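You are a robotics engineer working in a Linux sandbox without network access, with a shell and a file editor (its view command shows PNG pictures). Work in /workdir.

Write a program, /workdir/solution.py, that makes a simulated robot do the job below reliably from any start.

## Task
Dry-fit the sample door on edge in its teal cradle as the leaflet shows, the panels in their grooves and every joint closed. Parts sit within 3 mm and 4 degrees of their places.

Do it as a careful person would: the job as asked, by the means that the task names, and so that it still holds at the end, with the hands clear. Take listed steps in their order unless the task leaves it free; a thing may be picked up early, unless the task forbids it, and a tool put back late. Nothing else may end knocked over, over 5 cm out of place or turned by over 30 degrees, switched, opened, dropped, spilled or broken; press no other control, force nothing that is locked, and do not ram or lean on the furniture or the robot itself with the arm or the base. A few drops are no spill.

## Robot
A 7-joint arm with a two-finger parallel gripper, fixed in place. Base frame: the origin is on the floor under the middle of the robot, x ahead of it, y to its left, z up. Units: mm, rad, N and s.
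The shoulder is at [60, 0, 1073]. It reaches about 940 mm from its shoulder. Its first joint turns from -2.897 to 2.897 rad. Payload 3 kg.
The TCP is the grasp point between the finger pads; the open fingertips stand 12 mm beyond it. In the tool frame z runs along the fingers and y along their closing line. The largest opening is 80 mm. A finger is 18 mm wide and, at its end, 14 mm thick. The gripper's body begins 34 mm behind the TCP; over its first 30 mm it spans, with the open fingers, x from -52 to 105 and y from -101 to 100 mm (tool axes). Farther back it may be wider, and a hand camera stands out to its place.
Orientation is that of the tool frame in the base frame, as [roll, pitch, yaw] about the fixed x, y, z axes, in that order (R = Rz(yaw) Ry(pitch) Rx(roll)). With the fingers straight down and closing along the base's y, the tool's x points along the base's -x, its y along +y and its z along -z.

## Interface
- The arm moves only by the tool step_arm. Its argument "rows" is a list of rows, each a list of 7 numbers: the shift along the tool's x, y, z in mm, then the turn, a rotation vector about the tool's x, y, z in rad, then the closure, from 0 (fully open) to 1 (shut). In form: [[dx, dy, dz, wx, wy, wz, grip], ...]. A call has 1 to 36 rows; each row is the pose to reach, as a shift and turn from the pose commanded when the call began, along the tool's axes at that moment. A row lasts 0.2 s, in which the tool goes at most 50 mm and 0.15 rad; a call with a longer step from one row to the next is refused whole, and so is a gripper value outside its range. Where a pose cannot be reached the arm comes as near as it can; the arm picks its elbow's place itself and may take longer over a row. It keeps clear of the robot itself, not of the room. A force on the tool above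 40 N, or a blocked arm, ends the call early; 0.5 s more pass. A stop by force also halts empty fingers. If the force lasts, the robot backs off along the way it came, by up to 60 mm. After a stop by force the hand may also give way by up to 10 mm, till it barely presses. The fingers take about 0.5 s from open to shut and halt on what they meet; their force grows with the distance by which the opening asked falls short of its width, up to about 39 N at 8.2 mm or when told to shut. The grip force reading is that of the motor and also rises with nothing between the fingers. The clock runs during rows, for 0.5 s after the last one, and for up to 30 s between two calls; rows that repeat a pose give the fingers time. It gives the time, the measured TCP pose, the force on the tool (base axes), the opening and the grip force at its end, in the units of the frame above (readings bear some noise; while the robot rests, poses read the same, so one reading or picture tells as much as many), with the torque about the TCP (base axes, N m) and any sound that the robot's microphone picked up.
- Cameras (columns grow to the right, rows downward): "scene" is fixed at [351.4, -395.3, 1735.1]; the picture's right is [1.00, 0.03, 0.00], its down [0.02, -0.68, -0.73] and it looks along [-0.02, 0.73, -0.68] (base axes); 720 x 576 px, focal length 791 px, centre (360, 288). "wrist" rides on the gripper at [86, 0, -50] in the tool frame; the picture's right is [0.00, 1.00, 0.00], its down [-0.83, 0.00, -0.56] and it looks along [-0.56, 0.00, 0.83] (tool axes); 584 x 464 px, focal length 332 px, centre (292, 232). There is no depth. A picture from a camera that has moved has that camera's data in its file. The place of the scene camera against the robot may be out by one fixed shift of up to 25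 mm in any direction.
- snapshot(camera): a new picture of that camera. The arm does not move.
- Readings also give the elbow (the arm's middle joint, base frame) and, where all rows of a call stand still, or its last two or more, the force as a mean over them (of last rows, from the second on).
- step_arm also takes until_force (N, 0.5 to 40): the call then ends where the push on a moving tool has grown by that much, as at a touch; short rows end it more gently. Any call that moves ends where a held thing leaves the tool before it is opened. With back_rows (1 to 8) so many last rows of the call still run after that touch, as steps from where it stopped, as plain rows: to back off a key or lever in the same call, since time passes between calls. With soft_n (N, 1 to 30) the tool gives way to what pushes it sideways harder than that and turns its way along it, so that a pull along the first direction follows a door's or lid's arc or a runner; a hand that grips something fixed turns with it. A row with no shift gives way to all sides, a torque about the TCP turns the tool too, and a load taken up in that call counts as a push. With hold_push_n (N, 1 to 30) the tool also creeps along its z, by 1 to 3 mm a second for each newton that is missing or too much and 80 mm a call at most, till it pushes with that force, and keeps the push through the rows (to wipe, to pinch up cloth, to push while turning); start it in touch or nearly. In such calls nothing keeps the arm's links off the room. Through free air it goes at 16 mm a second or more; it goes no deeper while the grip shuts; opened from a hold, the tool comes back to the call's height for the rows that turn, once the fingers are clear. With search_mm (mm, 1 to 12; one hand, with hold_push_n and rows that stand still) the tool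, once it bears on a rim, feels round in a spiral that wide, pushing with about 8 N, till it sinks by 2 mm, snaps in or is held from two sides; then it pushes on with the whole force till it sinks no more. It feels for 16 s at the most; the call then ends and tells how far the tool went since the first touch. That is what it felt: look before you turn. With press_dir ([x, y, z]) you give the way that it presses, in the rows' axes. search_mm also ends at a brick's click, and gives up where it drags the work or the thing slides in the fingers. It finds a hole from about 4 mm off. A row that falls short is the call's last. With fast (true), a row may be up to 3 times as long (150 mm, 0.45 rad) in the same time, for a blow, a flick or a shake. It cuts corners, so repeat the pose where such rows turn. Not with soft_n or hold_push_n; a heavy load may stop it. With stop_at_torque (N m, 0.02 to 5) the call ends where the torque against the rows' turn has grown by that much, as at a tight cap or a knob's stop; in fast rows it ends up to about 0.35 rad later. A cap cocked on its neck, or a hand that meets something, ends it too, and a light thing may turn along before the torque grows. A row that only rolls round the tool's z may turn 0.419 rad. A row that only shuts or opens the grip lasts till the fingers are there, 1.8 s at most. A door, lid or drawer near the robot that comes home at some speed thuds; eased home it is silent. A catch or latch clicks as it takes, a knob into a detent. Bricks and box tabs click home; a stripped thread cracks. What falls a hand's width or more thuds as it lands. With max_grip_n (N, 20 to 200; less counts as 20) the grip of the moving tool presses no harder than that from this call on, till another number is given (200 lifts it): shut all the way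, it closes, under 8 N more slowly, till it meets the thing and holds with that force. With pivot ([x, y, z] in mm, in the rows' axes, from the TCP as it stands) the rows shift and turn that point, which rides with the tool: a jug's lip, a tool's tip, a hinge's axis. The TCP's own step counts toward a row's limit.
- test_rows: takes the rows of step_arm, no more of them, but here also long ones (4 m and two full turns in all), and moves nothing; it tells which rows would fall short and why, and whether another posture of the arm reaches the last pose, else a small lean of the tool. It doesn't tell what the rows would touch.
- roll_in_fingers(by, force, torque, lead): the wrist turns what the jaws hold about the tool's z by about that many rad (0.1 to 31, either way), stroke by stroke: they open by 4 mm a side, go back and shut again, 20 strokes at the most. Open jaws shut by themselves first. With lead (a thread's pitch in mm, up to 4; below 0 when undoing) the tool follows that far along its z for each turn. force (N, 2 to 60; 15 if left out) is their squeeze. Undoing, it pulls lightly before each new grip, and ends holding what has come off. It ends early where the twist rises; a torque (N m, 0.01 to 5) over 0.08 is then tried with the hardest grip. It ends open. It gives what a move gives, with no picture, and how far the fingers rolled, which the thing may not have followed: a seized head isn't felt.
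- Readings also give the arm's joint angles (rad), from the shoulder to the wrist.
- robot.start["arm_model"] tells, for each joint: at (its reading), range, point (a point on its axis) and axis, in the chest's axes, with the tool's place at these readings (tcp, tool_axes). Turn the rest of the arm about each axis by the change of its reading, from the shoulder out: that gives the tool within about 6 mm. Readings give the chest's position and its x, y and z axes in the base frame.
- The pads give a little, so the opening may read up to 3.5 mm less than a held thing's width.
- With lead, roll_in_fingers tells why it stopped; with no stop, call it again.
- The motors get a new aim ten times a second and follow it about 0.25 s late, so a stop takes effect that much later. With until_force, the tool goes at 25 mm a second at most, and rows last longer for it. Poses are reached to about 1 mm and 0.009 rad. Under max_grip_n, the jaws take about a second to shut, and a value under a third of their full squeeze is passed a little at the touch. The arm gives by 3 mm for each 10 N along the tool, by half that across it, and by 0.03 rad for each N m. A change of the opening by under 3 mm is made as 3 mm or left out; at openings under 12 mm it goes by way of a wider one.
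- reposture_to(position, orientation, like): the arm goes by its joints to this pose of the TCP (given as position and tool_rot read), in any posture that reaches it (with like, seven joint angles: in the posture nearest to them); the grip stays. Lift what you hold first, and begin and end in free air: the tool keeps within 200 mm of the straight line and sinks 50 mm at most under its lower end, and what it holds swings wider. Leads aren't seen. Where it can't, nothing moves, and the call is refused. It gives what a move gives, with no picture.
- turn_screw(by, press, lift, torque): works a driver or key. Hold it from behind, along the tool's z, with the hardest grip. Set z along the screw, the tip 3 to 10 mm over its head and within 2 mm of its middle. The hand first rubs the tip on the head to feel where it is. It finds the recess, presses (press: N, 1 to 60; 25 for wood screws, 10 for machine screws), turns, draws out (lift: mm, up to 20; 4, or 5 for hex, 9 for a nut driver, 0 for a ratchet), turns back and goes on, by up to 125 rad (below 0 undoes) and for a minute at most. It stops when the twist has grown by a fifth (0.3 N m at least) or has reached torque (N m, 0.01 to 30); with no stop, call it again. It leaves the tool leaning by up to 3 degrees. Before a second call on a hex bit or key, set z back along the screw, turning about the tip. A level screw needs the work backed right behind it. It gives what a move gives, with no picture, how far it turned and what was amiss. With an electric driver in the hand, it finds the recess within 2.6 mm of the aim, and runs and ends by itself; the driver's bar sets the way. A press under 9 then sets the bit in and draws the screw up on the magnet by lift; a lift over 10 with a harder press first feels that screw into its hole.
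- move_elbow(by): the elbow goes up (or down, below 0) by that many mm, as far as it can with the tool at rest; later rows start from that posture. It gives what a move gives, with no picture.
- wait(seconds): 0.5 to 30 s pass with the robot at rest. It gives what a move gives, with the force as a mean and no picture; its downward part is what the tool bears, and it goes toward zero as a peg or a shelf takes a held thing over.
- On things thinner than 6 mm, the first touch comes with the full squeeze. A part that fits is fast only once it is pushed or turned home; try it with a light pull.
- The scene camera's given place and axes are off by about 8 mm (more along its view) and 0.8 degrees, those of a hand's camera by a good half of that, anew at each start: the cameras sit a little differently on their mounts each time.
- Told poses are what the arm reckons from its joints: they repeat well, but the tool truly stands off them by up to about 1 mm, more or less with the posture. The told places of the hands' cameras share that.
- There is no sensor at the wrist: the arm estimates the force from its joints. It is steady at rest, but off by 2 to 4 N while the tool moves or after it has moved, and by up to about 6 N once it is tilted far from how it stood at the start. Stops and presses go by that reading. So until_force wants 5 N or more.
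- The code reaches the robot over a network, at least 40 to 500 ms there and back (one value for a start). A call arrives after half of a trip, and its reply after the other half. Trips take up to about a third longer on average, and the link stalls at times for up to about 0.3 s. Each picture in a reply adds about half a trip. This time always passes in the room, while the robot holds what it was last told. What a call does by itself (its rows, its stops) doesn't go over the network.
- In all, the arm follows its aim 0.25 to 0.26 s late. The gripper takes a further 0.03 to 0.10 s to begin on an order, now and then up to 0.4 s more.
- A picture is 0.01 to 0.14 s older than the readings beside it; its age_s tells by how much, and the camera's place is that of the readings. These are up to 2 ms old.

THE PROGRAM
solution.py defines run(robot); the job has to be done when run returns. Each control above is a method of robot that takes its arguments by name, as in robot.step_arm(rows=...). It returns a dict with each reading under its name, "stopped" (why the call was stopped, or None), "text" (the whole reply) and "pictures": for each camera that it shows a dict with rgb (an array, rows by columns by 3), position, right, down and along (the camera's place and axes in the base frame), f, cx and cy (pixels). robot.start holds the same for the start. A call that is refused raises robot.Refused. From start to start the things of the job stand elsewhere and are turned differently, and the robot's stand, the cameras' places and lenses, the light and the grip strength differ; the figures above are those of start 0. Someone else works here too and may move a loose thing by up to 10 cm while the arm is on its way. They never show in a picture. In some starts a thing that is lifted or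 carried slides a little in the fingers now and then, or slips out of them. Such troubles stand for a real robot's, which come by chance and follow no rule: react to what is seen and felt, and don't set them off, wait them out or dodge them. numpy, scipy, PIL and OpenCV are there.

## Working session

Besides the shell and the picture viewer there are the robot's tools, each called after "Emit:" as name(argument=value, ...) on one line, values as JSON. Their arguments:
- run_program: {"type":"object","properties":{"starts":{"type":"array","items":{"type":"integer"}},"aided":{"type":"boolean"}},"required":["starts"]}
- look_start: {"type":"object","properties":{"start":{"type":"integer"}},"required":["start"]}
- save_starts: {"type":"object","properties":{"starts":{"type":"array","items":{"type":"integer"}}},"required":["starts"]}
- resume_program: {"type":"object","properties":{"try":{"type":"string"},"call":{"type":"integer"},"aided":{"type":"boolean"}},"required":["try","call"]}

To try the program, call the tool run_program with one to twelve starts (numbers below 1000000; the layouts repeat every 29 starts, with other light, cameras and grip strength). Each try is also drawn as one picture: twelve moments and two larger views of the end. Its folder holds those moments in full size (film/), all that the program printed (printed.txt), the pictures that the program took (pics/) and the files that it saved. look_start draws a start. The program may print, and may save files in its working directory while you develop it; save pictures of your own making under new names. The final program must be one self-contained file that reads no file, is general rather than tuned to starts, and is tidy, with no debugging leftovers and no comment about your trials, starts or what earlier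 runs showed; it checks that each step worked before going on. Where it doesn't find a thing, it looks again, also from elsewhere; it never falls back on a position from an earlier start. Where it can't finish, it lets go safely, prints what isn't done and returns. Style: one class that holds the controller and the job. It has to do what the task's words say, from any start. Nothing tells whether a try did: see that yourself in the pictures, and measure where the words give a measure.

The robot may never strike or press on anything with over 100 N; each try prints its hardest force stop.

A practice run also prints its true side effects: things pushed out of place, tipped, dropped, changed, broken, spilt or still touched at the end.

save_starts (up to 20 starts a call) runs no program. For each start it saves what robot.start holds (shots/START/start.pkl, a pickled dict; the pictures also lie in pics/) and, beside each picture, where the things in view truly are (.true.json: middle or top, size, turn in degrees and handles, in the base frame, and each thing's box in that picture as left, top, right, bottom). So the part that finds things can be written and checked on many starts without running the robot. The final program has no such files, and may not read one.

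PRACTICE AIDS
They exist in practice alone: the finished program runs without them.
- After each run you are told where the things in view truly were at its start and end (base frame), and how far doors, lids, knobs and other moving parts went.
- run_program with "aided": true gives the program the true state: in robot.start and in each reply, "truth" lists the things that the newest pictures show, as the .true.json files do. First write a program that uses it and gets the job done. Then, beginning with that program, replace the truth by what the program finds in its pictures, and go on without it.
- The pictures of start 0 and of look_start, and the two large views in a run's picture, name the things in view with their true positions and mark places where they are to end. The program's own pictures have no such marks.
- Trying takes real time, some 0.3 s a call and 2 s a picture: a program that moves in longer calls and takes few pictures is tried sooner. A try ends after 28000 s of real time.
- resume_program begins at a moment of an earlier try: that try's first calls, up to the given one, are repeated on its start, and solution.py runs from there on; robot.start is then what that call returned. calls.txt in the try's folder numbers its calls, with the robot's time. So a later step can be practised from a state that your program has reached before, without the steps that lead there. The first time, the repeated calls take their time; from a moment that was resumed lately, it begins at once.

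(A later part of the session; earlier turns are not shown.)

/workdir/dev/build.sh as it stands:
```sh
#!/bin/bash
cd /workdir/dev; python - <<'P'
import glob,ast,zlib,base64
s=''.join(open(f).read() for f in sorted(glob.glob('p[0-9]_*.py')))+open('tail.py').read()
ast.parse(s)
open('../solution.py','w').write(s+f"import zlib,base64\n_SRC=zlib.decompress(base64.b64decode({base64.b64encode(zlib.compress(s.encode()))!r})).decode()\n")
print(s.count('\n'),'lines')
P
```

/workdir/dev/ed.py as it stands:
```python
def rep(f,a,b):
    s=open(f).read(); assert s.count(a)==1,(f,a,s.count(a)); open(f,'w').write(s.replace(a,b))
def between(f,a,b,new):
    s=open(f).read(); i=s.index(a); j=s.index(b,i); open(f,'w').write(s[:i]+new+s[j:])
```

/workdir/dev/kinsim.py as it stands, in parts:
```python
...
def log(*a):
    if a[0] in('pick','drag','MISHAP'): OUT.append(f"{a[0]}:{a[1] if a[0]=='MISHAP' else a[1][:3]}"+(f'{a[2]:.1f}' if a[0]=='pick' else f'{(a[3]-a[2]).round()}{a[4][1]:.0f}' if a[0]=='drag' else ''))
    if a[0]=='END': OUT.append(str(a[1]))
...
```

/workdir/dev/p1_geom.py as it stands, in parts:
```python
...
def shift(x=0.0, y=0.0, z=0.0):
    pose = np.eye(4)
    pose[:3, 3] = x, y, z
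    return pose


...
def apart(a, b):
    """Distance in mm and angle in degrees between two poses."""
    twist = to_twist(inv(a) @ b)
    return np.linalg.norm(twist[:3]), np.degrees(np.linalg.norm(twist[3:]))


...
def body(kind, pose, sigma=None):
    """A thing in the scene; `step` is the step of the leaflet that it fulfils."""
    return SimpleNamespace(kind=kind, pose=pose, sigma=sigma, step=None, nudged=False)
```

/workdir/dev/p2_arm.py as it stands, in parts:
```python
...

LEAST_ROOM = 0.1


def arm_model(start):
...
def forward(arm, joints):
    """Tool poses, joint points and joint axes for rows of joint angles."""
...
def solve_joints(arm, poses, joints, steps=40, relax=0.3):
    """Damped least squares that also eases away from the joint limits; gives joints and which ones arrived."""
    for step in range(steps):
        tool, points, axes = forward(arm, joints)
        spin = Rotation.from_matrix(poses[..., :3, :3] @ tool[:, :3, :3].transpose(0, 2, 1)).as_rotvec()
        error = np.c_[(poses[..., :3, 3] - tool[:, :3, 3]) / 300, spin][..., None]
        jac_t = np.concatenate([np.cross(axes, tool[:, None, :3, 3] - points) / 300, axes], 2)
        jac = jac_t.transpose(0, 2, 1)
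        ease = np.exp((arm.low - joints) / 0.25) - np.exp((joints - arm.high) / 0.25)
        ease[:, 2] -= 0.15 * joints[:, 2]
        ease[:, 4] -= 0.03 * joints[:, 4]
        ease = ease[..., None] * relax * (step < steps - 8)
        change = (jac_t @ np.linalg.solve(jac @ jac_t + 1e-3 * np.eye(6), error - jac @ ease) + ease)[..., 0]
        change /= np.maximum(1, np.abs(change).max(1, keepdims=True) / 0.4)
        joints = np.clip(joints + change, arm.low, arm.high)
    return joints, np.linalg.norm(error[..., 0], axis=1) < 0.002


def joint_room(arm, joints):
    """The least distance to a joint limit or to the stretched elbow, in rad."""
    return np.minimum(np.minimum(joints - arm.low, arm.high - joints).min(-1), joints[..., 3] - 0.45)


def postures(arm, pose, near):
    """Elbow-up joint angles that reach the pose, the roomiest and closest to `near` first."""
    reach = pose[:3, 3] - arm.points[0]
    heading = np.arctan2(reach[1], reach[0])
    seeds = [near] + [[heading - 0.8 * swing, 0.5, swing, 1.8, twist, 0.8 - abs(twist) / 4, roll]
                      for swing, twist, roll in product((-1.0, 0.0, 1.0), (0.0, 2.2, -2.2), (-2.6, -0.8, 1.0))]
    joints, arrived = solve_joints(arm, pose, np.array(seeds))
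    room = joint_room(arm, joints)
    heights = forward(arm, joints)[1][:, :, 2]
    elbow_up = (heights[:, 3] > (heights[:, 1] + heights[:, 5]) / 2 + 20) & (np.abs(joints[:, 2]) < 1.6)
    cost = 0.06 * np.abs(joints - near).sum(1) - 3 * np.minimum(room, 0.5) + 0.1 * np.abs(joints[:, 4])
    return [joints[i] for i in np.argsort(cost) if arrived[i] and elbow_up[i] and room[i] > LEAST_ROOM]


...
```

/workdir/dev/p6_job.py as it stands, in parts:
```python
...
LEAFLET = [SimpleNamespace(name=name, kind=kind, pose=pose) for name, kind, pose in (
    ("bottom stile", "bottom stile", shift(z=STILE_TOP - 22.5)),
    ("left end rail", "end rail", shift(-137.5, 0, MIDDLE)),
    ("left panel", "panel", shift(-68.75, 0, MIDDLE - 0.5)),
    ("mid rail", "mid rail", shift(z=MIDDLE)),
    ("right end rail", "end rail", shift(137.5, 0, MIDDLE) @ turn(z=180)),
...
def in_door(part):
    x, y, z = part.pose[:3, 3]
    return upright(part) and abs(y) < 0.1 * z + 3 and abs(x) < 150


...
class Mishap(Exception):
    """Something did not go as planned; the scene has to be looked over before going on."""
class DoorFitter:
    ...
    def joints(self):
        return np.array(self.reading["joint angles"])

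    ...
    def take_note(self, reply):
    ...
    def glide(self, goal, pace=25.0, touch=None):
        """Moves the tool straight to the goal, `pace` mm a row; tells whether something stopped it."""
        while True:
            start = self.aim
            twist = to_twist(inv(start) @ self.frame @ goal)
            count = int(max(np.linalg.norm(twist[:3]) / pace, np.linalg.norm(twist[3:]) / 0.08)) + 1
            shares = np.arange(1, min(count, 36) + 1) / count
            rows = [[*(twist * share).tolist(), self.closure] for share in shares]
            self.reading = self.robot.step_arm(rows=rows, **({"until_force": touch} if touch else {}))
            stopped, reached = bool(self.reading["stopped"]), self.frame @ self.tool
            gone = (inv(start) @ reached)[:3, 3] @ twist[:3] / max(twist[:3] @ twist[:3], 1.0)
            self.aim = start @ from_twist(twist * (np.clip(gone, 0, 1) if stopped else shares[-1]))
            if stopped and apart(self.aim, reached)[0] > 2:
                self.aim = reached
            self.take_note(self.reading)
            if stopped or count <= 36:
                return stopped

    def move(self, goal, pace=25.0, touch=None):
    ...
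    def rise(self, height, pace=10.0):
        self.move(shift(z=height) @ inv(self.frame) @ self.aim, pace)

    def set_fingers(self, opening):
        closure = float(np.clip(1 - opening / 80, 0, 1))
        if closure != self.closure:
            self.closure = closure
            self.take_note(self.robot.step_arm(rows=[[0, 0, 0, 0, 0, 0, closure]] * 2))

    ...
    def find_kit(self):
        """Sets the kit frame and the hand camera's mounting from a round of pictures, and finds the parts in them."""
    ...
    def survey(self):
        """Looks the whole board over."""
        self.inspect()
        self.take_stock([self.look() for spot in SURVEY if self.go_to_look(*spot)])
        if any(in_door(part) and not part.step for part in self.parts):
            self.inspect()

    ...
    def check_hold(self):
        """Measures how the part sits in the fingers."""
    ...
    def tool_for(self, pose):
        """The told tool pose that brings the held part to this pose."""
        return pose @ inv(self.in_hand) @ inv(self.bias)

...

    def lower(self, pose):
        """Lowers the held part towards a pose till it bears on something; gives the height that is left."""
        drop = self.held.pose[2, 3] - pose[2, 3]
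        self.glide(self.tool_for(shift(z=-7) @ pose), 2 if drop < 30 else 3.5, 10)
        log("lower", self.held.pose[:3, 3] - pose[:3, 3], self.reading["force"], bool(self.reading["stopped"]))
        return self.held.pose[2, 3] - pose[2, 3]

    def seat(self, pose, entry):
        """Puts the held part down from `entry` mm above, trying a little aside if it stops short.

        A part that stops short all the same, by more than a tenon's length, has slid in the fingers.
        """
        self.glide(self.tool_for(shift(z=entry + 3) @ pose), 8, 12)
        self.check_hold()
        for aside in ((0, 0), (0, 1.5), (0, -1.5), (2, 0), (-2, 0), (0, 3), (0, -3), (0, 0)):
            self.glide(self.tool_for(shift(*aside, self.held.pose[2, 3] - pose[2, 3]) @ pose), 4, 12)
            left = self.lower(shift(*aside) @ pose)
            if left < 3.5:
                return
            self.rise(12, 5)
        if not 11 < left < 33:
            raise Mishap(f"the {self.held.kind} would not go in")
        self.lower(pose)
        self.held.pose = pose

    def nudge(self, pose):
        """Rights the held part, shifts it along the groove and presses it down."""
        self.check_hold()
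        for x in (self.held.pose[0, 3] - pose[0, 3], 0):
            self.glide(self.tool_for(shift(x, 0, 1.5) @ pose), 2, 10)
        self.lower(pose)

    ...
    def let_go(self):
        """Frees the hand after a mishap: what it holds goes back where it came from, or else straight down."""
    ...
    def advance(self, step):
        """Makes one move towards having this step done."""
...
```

View /workdir/v/m.png

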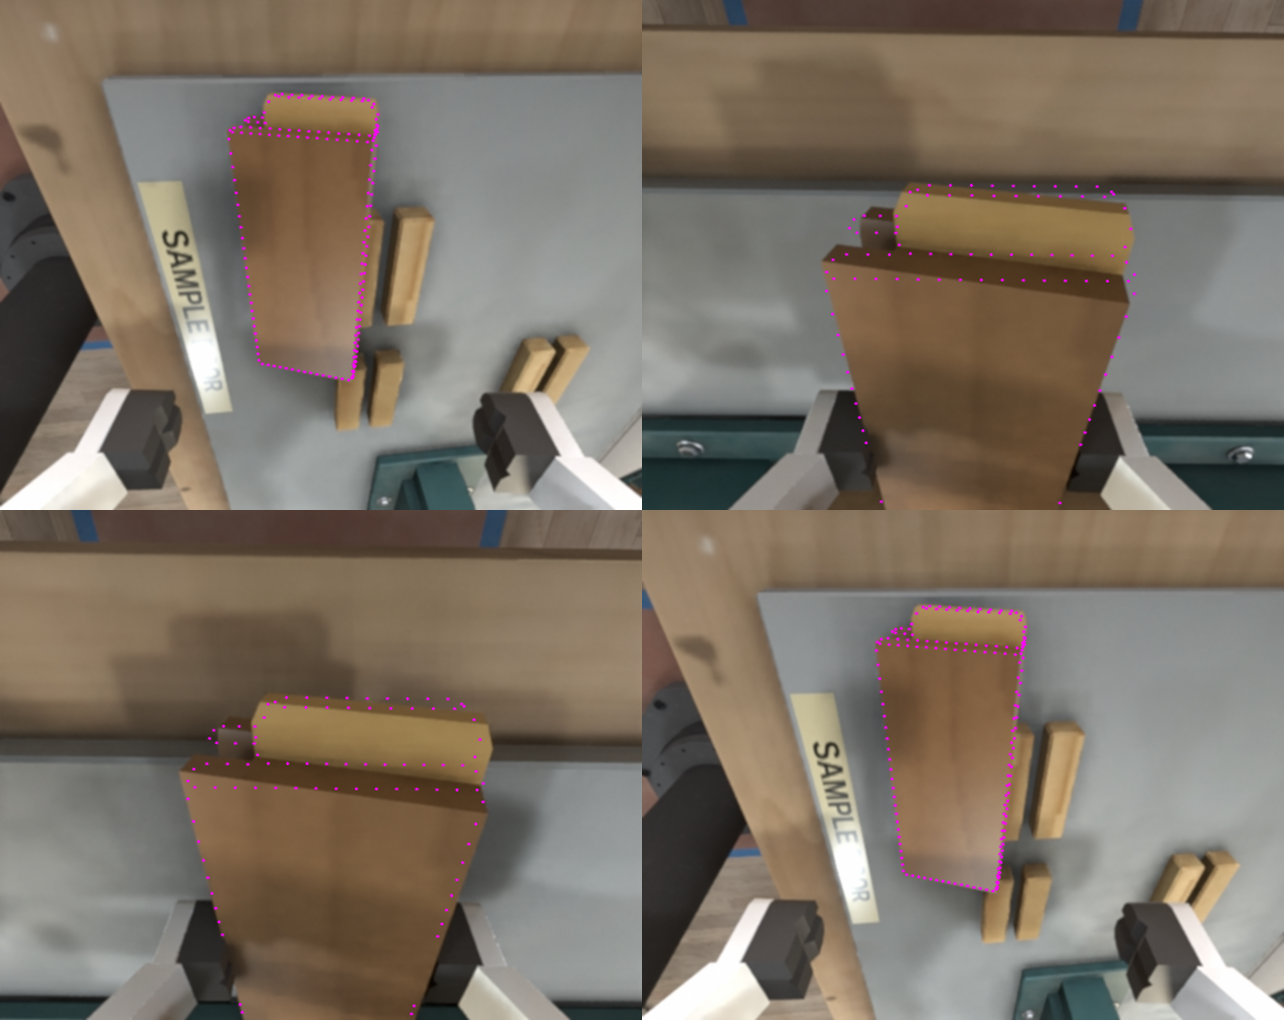

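```bash
cd /workdir/dev && python - <<'E'
from ed import *
f='p2_arm.py'
rep(f,'''        ease[:, 4] -= 0.03 * joints[:, 4]
''','''        ease[:, 4] -= 0.03 * joints[:, 4]
        forwards = np.cross(axes[:, :3], points[:, 3:4] - points[:, :3])[..., 0] / 300
        ease[:, :3] += forwards * np.minimum(np.exp((ELBOW_LIMIT - points[:, 3:4, 0]) / 60), 2)
''')
rep(f,'LEAST_ROOM = 0.1\n','LEAST_ROOM = 0.1\nELBOW_LIMIT = -30.0     # the arm stops for its own body when the elbow goes farther back\n')
between(f,'def joint_room(','def postures(','''def joint_room(arm, joints):
    """The least distance to a joint limit, the stretched elbow or the robot's body, in rad.

    With the wrist nearly straight its rolling joints swing wide, so they need more room.
    """
    room = np.minimum(joints - arm.low, arm.high - joints)
    room[:, [4, 6]] -= 0.5 * np.exp(-(joints[:, 5:6] / 0.3) ** 2)
    elbow = (forward(arm, joints)[1][:, 2:4, 0] - ELBOW_LIMIT) / 200
    return np.c_[room, joints[:, 3] - 0.45, elbow + [0.1, 0]].min(1)


''')
f='p6_job.py'
rep(f,'''            self.take_note(self.reading)
            if stopped or count <= 36:''','''            self.take_note(self.reading)
            if stopped and "blocked" in self.reading["stopped"]:
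                raise Mishap("the arm was blocked")
            if stopped or count <= 36:''')
between(f,'    def seat(','    def nudge(','''    def seat(self, pose, entry):
        """Puts the held part down from `entry` mm above; in the door, it tries a little aside if it stops short.

        A part that stops short all the same, and not by a tenon's length, has shifted in the fingers.
        """
        self.glide(self.tool_for(shift(z=entry + 3) @ pose), 8, 12)
        self.check_hold()
        left = self.lower(pose)
        if in_door(body(self.held.kind, pose)):
            for aside in ((0, 1.5), (0, -1.5), (2, 0), (-2, 0), (0, 3), (0, -3), (0, 0)):
                if left > 3.5:
                    self.rise(12, 5)
                    left = self.lower(shift(*aside) @ pose)
            if 7 < left < 11:
                raise Mishap(f"the {self.held.kind} would not go in")
        if left > 33:
            raise Mishap(f"something is in the way of the {self.held.kind}")
        self.held.pose = pose

''')
between(f,'    def lower(','    def seat(','''    def lower(self, pose):
        """Lines the held part up over a pose and lowers it till it bears on something; gives the height that is left."""
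        drop = self.held.pose[2, 3] - pose[2, 3]
        self.glide(self.tool_for(shift(z=drop) @ pose), 4, 12)
        self.glide(self.tool_for(shift(z=-7) @ pose), 2 if drop < 30 else 3.5, 10)
        log("lower", self.held.pose[:3, 3] - pose[:3, 3], self.reading["force"], bool(self.reading["stopped"]))
        return self.held.pose[2, 3] - pose[2, 3]

''')
rep(f,'''        for x in (self.held.pose[0, 3] - pose[0, 3], 0):
            self.glide(self.tool_for(shift(x, 0, 1.5) @ pose), 2, 10)
''','''        self.glide(self.tool_for(shift(self.held.pose[0, 3] - pose[0, 3], 0, 1.5) @ pose), 2, 10)
''')
E
./build.sh; (python kinsim.py $(seq 0 2 28) > k1.txt &  python kinsim.py $(seq 1 2 28) > k2.txt; wait); sort -n k1.txt k2.txt | cut -c1-200
```

```text
1496 lines
0 9 41 bot0.0 top0.0 end0.8 pan0.0 mid0.0 mid0.0 end2.7 pan0.0 top0.0 
1 13 43 bot0.0 top0.0 end3.3 pan0.0 mid0.8 mid0.0 end2.3 end0.8 pan0.0 top0.0 
2 12 49 bot0.0 top0.0 end0.5 pan0.0 mid2.3 mid0.8 mid0.0 end1.8 pan0.0 top0.0 
3 26 51 bot0.0 top0.0 end3.8 end0.0 pan0.0 mid2.2 mid0.0 end1.5 end2.3 pan0.0 top0.8 
4 12 42 bot0.8 top0.0 end0.8 pan0.0 mid0.0 mid0.0 end4.8 pan0.0 top0.0 
5 24 54 bot0.0 top0.0 end1.8 pan0.0 mid3.3 mid0.8 mid0.0 end2.3 end0.8 pan0.0 top0.0 
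6 43 48 bot0.0 top0.0 drag:end[18. 18.  0.]30 end4.0 end0.0 pan0.0 mid0.8 mid0.0 end1.3 pan0.0 top0.0 
7 45 46 bot0.8 top0.0 drag:end[90.  0.  0.]30 SHORT SHORT end1.5 end0.8 pan0.0 mid3.3 mid0.0 end0.8 pan0.0 top0.0 
8 25 54 bot0.0 top2.1 end0.5 end2.3 pan0.0 mid0.8 mid0.0 end1.5 end2.3 pan0.0 top0.8 
9 23 44 bot0.0 top0.0 end0.5 end0.8 pan0.0 mid0.0 mid0.0 end0.8 pan0.0 top0.0 
10 12 49 bot0.0 top0.0 end3.5 end0.0 pan0.0 mid1.5 mid0.8 mid0.0 end4.7 pan0.0 top0.0 
11 9 43 bot0.4 top0.0 end0.8 pan0.0 mid1.3 mid0.0 end2.8 pan0.0 top0.0 
12 16 48 bot0.0 top0.0 mid1.5 end3.0 end0.0 pan0.0 mid0.8 mid0.0 end3.7 pan0.0 top0.0 
13 19 53 bot0.0 top0.0 end0.8 pan0.0 mid3.8 mid0.0 end3.7 end1.3 pan0.0 top0.0 
14 8 43 bot0.0 top0.0 end0.8 pan0.0 mid0.8 mid0.0 end4.8 end0.0 pan0.0 top0.8 
15 16 46 bot0.0 top0.0 drag:mid[25.  0.  0.]0 end3.2 pan0.0 mid1.3 mid0.8 mid0.0 end0.8 pan0.0 top0.0 
16 14 49 bot0.0 top2.1 end2.3 pan0.0 mid3.2 mid0.8 mid0.0 end2.3 pan0.0 top0.0 
17 8 46 bot0.0 top0.4 end3.0 end0.0 pan0.0 mid0.0 mid0.0 end7.7 end0.0 pan0.0 top0.0 
18 14 53 bot0.0 top0.4 end0.8 pan0.0 mid1.3 mid0.0 end2.3 end0.8 pan0.0 top0.0 
19 19 46 bot0.0 top0.0 end0.0 pan0.0 mid0.8 mid0.0 end5.3 end0.8 pan0.0 top0.0 
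20 18 44 bot3.5 top0.8 end9.3 end3.8 end0.0 pan0.0 mid4.7 mid0.0 end0.8 pan0.0 top0.0 
21 8 42 bot0.0 top0.0 end2.8 pan0.0 mid0.8 mid0.0 end0.8 pan0.0 top0.0 
22 8 43 bot0.0 top0.0 end2.8 pan0.0 mid0.8 mid0.0 end0.8 pan0.0 top0.0 
23 9 47 bot0.0 top0.0 end3.8 end0.0 pan0.0 mid1.0 mid0.0 end1.8 pan0.0 top0.8 
24 36 52 bot0.0 top0.0 mid0.0 end3.3 pan0.0 mid0.8 mid0.0 end4.3 end0.8 pan0.0 top0.0 
25 15 55 bot0.0 top0.0 end6.2 end0.0 pan0.0 mid0.8 mid0.0 end2.5 end2.3 pan0.0 top0.8 
26 33 49 bot0.0 top1.2 end1.8 end4.3 end0.0 pan0.0 mid0.0 mid0.0 end2.3 pan0.0 top0.8 
27 14 51 bot0.0 top2.1 end2.8 pan0.0 mid0.8 mid0.0 end3.2 end1.3 pan0.0 top0.0 
28 10 49 bot0.0 top2.1 end0.5 pan0.0 mid0.8 mid0.0 end1.5 end1.3 pan0.0 top0.0 
```

```bash
cd /workdir/dev && pip list 2>/dev/null | head -30; python - <<'E'
s=open('build.sh').read()
s=s.replace("python - <<'P'","python - $1 <<'P'").replace("import glob,","import sys,glob,").replace("+open('tail.py').read()","+''.join(open(f).read() for f in ['tail.py']+sys.argv[1:])")
open('build.sh','w').write(s)
E
cat > x_drop.py <<'E'


DEV_SCENE = False
class Dropper(DoorFitter):
    armed = None
    def swing(self, joints, splits=3):
        if self.held and self.held.kind == self.armed and self.rng.random() < (0.6 if apart(forward(self.arm, joints[None])[0][0], self.frame @ self.errand.target)[0] > 260 else 1):
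            self.armed = None
            super().swing(self.joints + (joints - self.joints) * self.rng.uniform(0.05, 1))
            part, self.held = self.held, None
            log("DROPPED", part.kind, part.pose[:3, 3])
            self.set_fingers(self.gap + 12)
            part.pose = self.errand.origin
            raise Mishap("dropped")
        super().swing(joints, splits)
    def work(self):
        self.rng = rng = np.random.default_rng(int(abs(self.robot.start["pictures"]["scene"]["f"]) * 1000))
        self.find_kit()
        drops = dict(zip(range(7), rng.random(7) < [0, 0.3, 0.6, 0.6, 0.6, 1, 1]))
        for k, step in enumerate(LEAFLET):
            self.armed = step.kind if drops[k] else None
            for _ in range(5):
                try:
                    if any(p.step is step for p in self.parts): break
                    log("STEP", step.name)
                    self.advance(step)
                except Mishap as m:
                    log("MISHAP", m)
                    if "to be seen" in str(m) or "gripped" in str(m): break
                    try:
                        self.let_go(); self.survey()
                    except Mishap as m: log("MISHAP2", m)
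        log("END")
def _run(robot): Dropper(robot).work()
E
./build.sh x_drop.py
```

```text
1530 lines
```

Emit:
run_program(starts=[0,1,2,4,8,9,11,14,19,21,22,28], aided=true)

```text
start 0: the program ran to its end; ended at 617 s after 296 calls; force stops 0; side effects: door rail b on the floor; door rail b was dropped, not set down; door panel a was dropped, not set down; door stile b was dropped, not set down; picture: runs/018_start0/film.png
truly, at the start (base frame, mm): door stile middle [329.0, 456.0, 754.0], turned -45.0 degrees; door stile middle [481.0, 608.0, 754.0], turned -45.0 degrees; end rail middle [82.0, 802.0, 741.0], turned -57.0 degrees; mid rail middle [143.0, 577.0, 741.0], turned -55.0 degrees; end rail middle [104.0, 654.0, 741.0], turned 74.0 degrees; door panel middle [580.0, 269.0, 796.0], turned -45.0 degrees; door panel middle [658.0, 346.0, 796.0], turned -45.0 degrees; door cradle middle [403.0, 530.0, 777.0], turned -45.0 degrees; sample door kit board middle [403.0, 530.0, 743.0], turned -45.0 degrees
truly, at the end (base frame, mm): door stile middle [403.0, 530.0, 764.0], turned -45.0 degrees; door stile middle [403.0, 530.0, 919.0], turned -45.0 degrees; end rail middle [306.0, 628.0, 842.0], turned -45.0 degrees; mid rail middle [404.0, 530.0, 842.0], turned 135.0 degrees; door panel middle [642.0, 307.0, 760.0], turned -135.0 degrees; door panel middle [353.0, 580.0, 841.0], turned -45.0 degrees; door cradle middle [403.0, 530.0, 777.0], turned -45.0 degrees; sample door kit board middle [403.0, 530.0, 743.0], turned -45.0 degrees
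calls 296 real 882 | 296 END

start 1: the program ran to its end; ended at 1033 s after 422 calls; force stops 0; side effects: door stile a was dropped, not set down; door stile b was dropped, not set down; door rail b was dropped, not set down; picture: runs/018_start1/film.png
truly, at the start (base frame, mm): door stile middle [363.0, 453.0, 754.0], turned -41.0 degrees; door stile middle [516.0, 643.0, 754.0], turned -45.0 degrees; end rail middle [169.0, 671.0, 741.0], turned 48.0 degrees; mid rail middle [229.0, 613.0, 741.0], turned -54.0 degrees; end rail middle [228.0, 782.0, 741.0], turned 44.0 degrees; door panel middle [615.0, 304.0, 796.0], turned -45.0 degrees; door panel middle [693.0, 382.0, 796.0], turned -45.0 degrees; door cradle middle [438.0, 566.0, 777.0], turned -45.0 degrees; sample door kit board middle [438.0, 566.0, 743.0], turned -45.0 degrees
truly, at the end (base frame, mm): door stile middle [357.0, 480.0, 741.0], turned -42.0 degrees; end rail middle [347.0, 666.0, 806.0], turned -45.0 degrees; mid rail middle [178.0, 629.0, 754.0], turned 37.0 degrees; end rail middle [540.0, 474.0, 806.0], turned 135.0 degrees; door panel middle [456.0, 652.0, 753.0], turned -41.0 degrees; door panel middle [631.0, 357.0, 770.0], turned -45.0 degrees
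calls 422 real 1434 | 422 END

start 2: the program ran to its end; ended at 762 s after 399 calls; force stops 0; side effects: door stile b was dropped, not set down; door panel a was dropped, not set down; door rail m was dropped, not set down; picture: runs/018_start2/film.png
truly, at the start (base frame, mm): door stile middle [489.0, 258.0, 754.0], turned 93.0 degrees; door stile middle [720.0, 190.0, 754.0], turned -90.0 degrees; end rail middle [447.0, 531.0, 741.0], turned -76.0 degrees; mid rail middle [688.0, 518.0, 741.0], turned 77.0 degrees; end rail middle [525.0, 622.0, 741.0], turned -49.0 degrees; door panel middle [550.0, -120.0, 796.0], turned -90.0 degrees; door panel middle [660.0, -120.0, 796.0], turned -90.0 degrees
truly, at the end (base frame, mm): door stile middle [611.0, 190.0, 764.0], turned 90.0 degrees; door stile middle [687.0, 36.0, 754.0], turned -84.0 degrees; end rail middle [611.0, 328.0, 842.0], turned -90.0 degrees; mid rail middle [610.0, 190.0, 842.0], turned 90.0 degrees; end rail middle [611.0, 53.0, 842.0], turned 89.0 degrees; door panel middle [563.0, 38.0, 779.0], turned -7.0 degrees; door panel middle [611.0, 260.0, 841.0], turned -90.0 degrees; door cradle middle [610.0, 190.0, 777.0], turned -90.0 degrees; sample door kit board middle [610.0, 190.0, 743.0], turned -90.0 degrees
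calls 399 real 1001 | 399 END

start 4: the program ran to its end; ended at 553 s after 271 calls; force stops 0; side effects: door rail a was dropped, not set down; door stile b was dropped, not set down; door panel b was dropped, not set down; picture: runs/018_start4/film.png
truly, at the start (base frame, mm): door stile middle [187.0, 527.0, 754.0], turned -45.0 degrees; door stile middle [339.0, 679.0, 754.0], turned -45.0 degrees; end rail middle [-6.0, 699.0, 741.0], turned -114.0 degrees; mid rail middle [-81.0, 734.0, 741.0], turned -33.0 degrees; end rail middle [103.0, 517.0, 738.0], turned -114.0 degrees; door panel middle [438.0, 339.0, 796.0], turned -45.0 degrees; door panel middle [516.0, 417.0, 796.0], turned -45.0 degrees; door cradle middle [262.0, 601.0, 777.0], turned -45.0 degrees; sample door kit board middle [262.0, 601.0, 743.0], turned -45.0 degrees
truly, at the end (base frame, mm): door stile middle [262.0, 602.0, 764.0], turned -45.0 degrees; door stile middle [261.0, 603.0, 919.0], turned -45.0 degrees; end rail middle [359.0, 504.0, 842.0], turned 136.0 degrees; mid rail middle [262.0, 601.0, 842.0], turned 135.0 degrees; end rail middle [164.0, 699.0, 842.0], turned -45.0 degrees; door panel middle [213.0, 651.0, 841.0], turned -45.0 degrees; door panel middle [341.0, 677.0, 739.0], turned -56.0 degrees; door cradle middle [262.0, 601.0, 777.0], turned -45.0 degrees; sample door kit board middle [262.0, 601.0, 743.0], turned -45.0 degrees
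calls 271 real 812 | 271 END

start 8: the program ran to its end; ended at 747 s after 433 calls; force stops 0; side effects: door stile b was dropped, not set down; door panel a was dropped, not set down; door rail a was dropped, not set down; picture: runs/018_start8/film.png
truly, at the start (base frame, mm): door stile middle [364.0, 350.0, 754.0], turned -45.0 degrees; door stile middle [516.0, 502.0, 754.0], turned -45.0 degrees; end rail middle [297.0, 653.0, 757.0], turned -7.0 degrees; mid rail middle [110.0, 607.0, 741.0], turned 47.0 degrees; end rail middle [350.0, 712.0, 741.0], turned 168.0 degrees; door panel middle [615.0, 163.0, 796.0], turned -45.0 degrees; door panel middle [693.0, 240.0, 796.0], turned -45.0 degrees; door cradle middle [438.0, 424.0, 777.0], turned -45.0 degrees; sample door kit board middle [438.0, 424.0, 743.0], turned -45.0 degrees
truly, at the end (base frame, mm): door stile middle [439.0, 425.0, 764.0], turned -45.0 degrees; door stile middle [438.0, 425.0, 919.0], turned -45.0 degrees; end rail middle [341.0, 522.0, 842.0], turned -45.0 degrees; mid rail middle [438.0, 425.0, 842.0], turned -44.0 degrees; end rail middle [535.0, 328.0, 842.0], turned 135.0 degrees; door panel middle [576.0, 201.0, 796.0], turned -45.0 degrees; door panel middle [389.0, 474.0, 841.0], turned -45.0 degrees; door cradle middle [438.0, 424.0, 777.0], turned -45.0 degrees; sample door kit board middle [438.0, 424.0, 743.0], turned -45.0 degrees
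calls 433 real 1065 | 433 END

start 9: the program ran to its end; ended at 593 s after 291 calls; force stops 0; side effects: door stile b was dropped, not set down; door panel a was dropped, not set down; picture: runs/018_start9/film.png
truly, at the start (base frame, mm): door stile middle [555.0, 190.0, 754.0], turned -90.0 degrees; door stile middle [770.0, 190.0, 754.0], turned -90.0 degrees; end rail middle [765.0, 384.0, 743.0], turned -84.0 degrees; mid rail middle [490.0, 529.0, 739.0], turned 24.0 degrees; end rail middle [502.0, 254.0, 741.0], turned 159.0 degrees; door panel middle [600.0, -120.0, 796.0], turned -90.0 degrees; door panel middle [710.0, -120.0, 796.0], turned -90.0 degrees
truly, at the end (base frame, mm): door stile middle [660.0, 190.0, 764.0], turned -90.0 degrees; door stile middle [660.0, 190.0, 919.0], turned -90.0 degrees; mid rail middle [660.0, 189.0, 842.0], turned 90.0 degrees; end rail middle [660.0, 328.0, 842.0], turned -90.0 degrees; door panel middle [669.0, -137.0, 759.0], turned -180.0 degrees; door panel middle [660.0, 259.0, 841.0], turned -90.0 degrees; door cradle middle [660.0, 190.0, 777.0], turned -90.0 degrees; sample door kit board middle [660.0, 190.0, 743.0], turned -90.0 degrees
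calls 291 real 855 | 291 END

start 11: the program ran to its end; ended at 499 s after 274 calls; force stops 0; side effects: door stile b was dropped, not set down; door panel a was dropped, not set down; picture: runs/018_start11/film.png
truly, at the start (base frame, mm): door stile middle [455.0, 140.0, 754.0], turned -90.0 degrees; door stile middle [670.0, 140.0, 754.0], turned -90.0 degrees; end rail middle [426.0, 562.0, 741.0], turned 103.0 degrees; mid rail middle [413.0, 479.0, 741.0], turned 84.0 degrees; end rail middle [416.0, 120.0, 741.0], turned -4.0 degrees; door panel middle [500.0, -170.0, 796.0], turned -90.0 degrees; door panel middle [610.0, -170.0, 796.0], turned -90.0 degrees
truly, at the end (base frame, mm): door stile middle [560.0, 139.0, 764.0], turned -90.0 degrees; door stile middle [560.0, 140.0, 919.0], turned -90.0 degrees; end rail middle [560.0, 2.0, 842.0], turned 89.0 degrees; mid rail middle [560.0, 140.0, 842.0], turned 90.0 degrees; end rail middle [560.0, 278.0, 842.0], turned -90.0 degrees; door panel middle [440.0, -39.0, 735.0], turned 179.0 degrees; door panel middle [560.0, 209.0, 841.0], turned -90.0 degrees; door cradle middle [560.0, 140.0, 777.0], turned -90.0 degrees; sample door kit board middle [560.0, 140.0, 743.0], turned -90.0 degrees
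calls 274 real 732 | 274 END

start 14: the program ran to its end; ended at 538 s after 299 calls; force stops 0; side effects: door stile b was dropped, not set down; door panel b was dropped, not set down; door rail a was dropped, not set down; picture: runs/018_start14/film.png
truly, at the start (base frame, mm): door stile middle [435.0, 350.0, 754.0], turned -45.0 degrees; door stile middle [587.0, 502.0, 754.0], turned -45.0 degrees; end rail middle [114.0, 669.0, 739.0], turned 161.0 degrees; mid rail middle [295.0, 419.0, 741.0], turned 60.0 degrees; end rail middle [339.0, 770.0, 741.0], turned -166.0 degrees; door panel middle [686.0, 163.0, 796.0], turned -45.0 degrees; door panel middle [764.0, 240.0, 796.0], turned -45.0 degrees; door cradle middle [509.0, 424.0, 777.0], turned -45.0 degrees; sample door kit board middle [509.0, 424.0, 743.0], turned -45.0 degrees
truly, at the end (base frame, mm): door stile middle [509.0, 425.0, 764.0], turned -45.0 degrees; end rail middle [412.0, 522.0, 842.0], turned -45.0 degrees
calls 299 real 779 | 299 END

start 19: the program ran to its end; ended at 679 s after 347 calls; force stops 0; side effects: door rail m was dropped, not set down; door panel b was dropped, not set down; door rail a was dropped, not set down; door stile b was dropped, not set down; picture: runs/018_start19/film.png
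truly, at the start (base frame, mm): door stile middle [562.0, 119.0, 754.0], turned 95.0 degrees; door stile middle [820.0, 90.0, 754.0], turned -90.0 degrees; end rail middle [837.0, 389.0, 743.0], turned -57.0 degrees; mid rail middle [574.0, 479.0, 741.0], turned -129.0 degrees; end rail middle [643.0, 482.0, 756.0], turned 174.0 degrees; door panel middle [650.0, -220.0, 796.0], turned -90.0 degrees; door panel middle [760.0, -220.0, 796.0], turned -90.0 degrees
truly, at the end (base frame, mm): door stile middle [710.0, 90.0, 764.0], turned 90.0 degrees; door stile middle [711.0, 90.0, 919.0], turned -90.0 degrees; end rail middle [710.0, -48.0, 842.0], turned 90.0 degrees; mid rail middle [711.0, 89.0, 842.0], turned 90.0 degrees; end rail middle [710.0, 227.0, 842.0], turned -90.0 degrees; door panel middle [711.0, 159.0, 841.0], turned -90.0 degrees; door panel middle [816.0, 90.0, 740.0], turned -100.0 degrees; door cradle middle [710.0, 90.0, 777.0], turned -90.0 degrees; sample door kit board middle [710.0, 90.0, 743.0], turned -90.0 degrees
calls 347 real 936 | 347 END

start 21: the program ran to its end; ended at 598 s after 321 calls; force stops 0; side effects: door panel a was dropped, not set down; door stile b was dropped, not set down; picture: runs/018_start21/film.png
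truly, at the start (base frame, mm): door stile middle [323.0, 282.0, 742.0], turned -47.0 degrees; door stile middle [445.0, 573.0, 754.0], turned -45.0 degrees; end rail middle [165.0, 789.0, 741.0], turned -80.0 degrees; mid rail middle [-28.0, 687.0, 741.0], turned -19.0 degrees; end rail middle [284.0, 783.0, 741.0], turned 128.0 degrees; door panel middle [544.0, 233.0, 796.0], turned -45.0 degrees; door panel middle [622.0, 311.0, 796.0], turned -45.0 degrees
truly, at the end (base frame, mm): door stile middle [368.0, 495.0, 764.0], turned -45.0 degrees; door stile middle [369.0, 495.0, 919.0], turned -45.0 degrees; end rail middle [465.0, 398.0, 842.0], turned 135.0 degrees; mid rail middle [368.0, 495.0, 842.0], turned 135.0 degrees; end rail middle [270.0, 593.0, 842.0], turned -45.0 degrees; door panel middle [529.0, 318.0, 760.0], turned -45.0 degrees; door panel middle [319.0, 544.0, 841.0], turned -45.0 degrees; door cradle middle [368.0, 495.0, 777.0], turned -45.0 degrees; sample door kit board middle [368.0, 495.0, 743.0], turned -45.0 degrees
calls 321 real 839 | 321 END

start 22: the program ran to its end; ended at 599 s after 299 calls; force stops 0; side effects: door rail b was dropped, not set down; door stile b was dropped, not set down; picture: runs/018_start22/film.png
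truly, at the start (base frame, mm): door stile middle [346.0, 375.0, 754.0], turned 126.0 degrees; door stile middle [481.0, 537.0, 754.0], turned -45.0 degrees; end rail middle [301.0, 750.0, 741.0], turned 139.0 degrees; mid rail middle [195.0, 780.0, 741.0], turned -50.0 degrees; end rail middle [110.0, 558.0, 741.0], turned -107.0 degrees; door panel middle [580.0, 198.0, 796.0], turned -45.0 degrees; door panel middle [658.0, 276.0, 796.0], turned -45.0 degrees
truly, at the end (base frame, mm): door stile middle [403.0, 460.0, 764.0], turned 135.0 degrees; door stile middle [570.0, 432.0, 741.0], turned -38.0 degrees; end rail middle [305.0, 557.0, 842.0], turned -45.0 degrees; mid rail middle [404.0, 459.0, 842.0], turned 135.0 degrees; end rail middle [501.0, 363.0, 842.0], turned 135.0 degrees; door panel middle [566.0, 231.0, 831.0], turned -45.0 degrees; door panel middle [354.0, 509.0, 841.0], turned -45.0 degrees; door cradle middle [403.0, 460.0, 777.0], turned -45.0 degrees; sample door kit board middle [403.0, 460.0, 743.0], turned -45.0 degrees
calls 299 real 849 | 299 END

start 28: the program ran to its end; ended at 642 s after 339 calls; force stops 0; side effects: none; picture: runs/018_start28/film.png
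truly, at the start (base frame, mm): door stile middle [238.0, 410.0, 754.0], turned -58.0 degrees; door stile middle [481.0, 537.0, 754.0], turned -45.0 degrees; end rail middle [309.0, 754.0, 741.0], turned 166.0 degrees; mid rail middle [50.0, 635.0, 741.0], turned -154.0 degrees; end rail middle [174.0, 599.0, 753.0], turned 68.0 degrees; door panel middle [580.0, 198.0, 796.0], turned -45.0 degrees; door panel middle [658.0, 276.0, 796.0], turned -45.0 degrees; door cradle middle [403.0, 460.0, 777.0], turned -45.0 degrees; sample door kit board middle [403.0, 460.0, 743.0], turned -45.0 degrees; sample door leaflet middle [587.0, 643.0, 853.0], turned -45.0 degrees
truly, at the end (base frame, mm): door stile middle [403.0, 460.0, 764.0], turned -45.0 degrees; door stile middle [647.0, 400.0, 754.0], turned -55.0 degrees; end rail middle [500.0, 363.0, 842.0], turned 135.0 degrees; mid rail middle [403.0, 460.0, 842.0], turned -45.0 degrees; end rail middle [305.0, 557.0, 842.0], turned -45.0 degrees; door panel middle [354.0, 508.0, 841.0], turned -45.0 degrees; door panel middle [588.0, 406.0, 767.0], turned -65.0 degrees; door cradle middle [403.0, 460.0, 777.0], turned -45.0 degrees; sample door kit board middle [403.0, 460.0, 743.0], turned -45.0 degrees; sample door leaflet middle [588.0, 645.0, 853.0], turned -45.0 degrees
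calls 339 real 896 | 339 END
```

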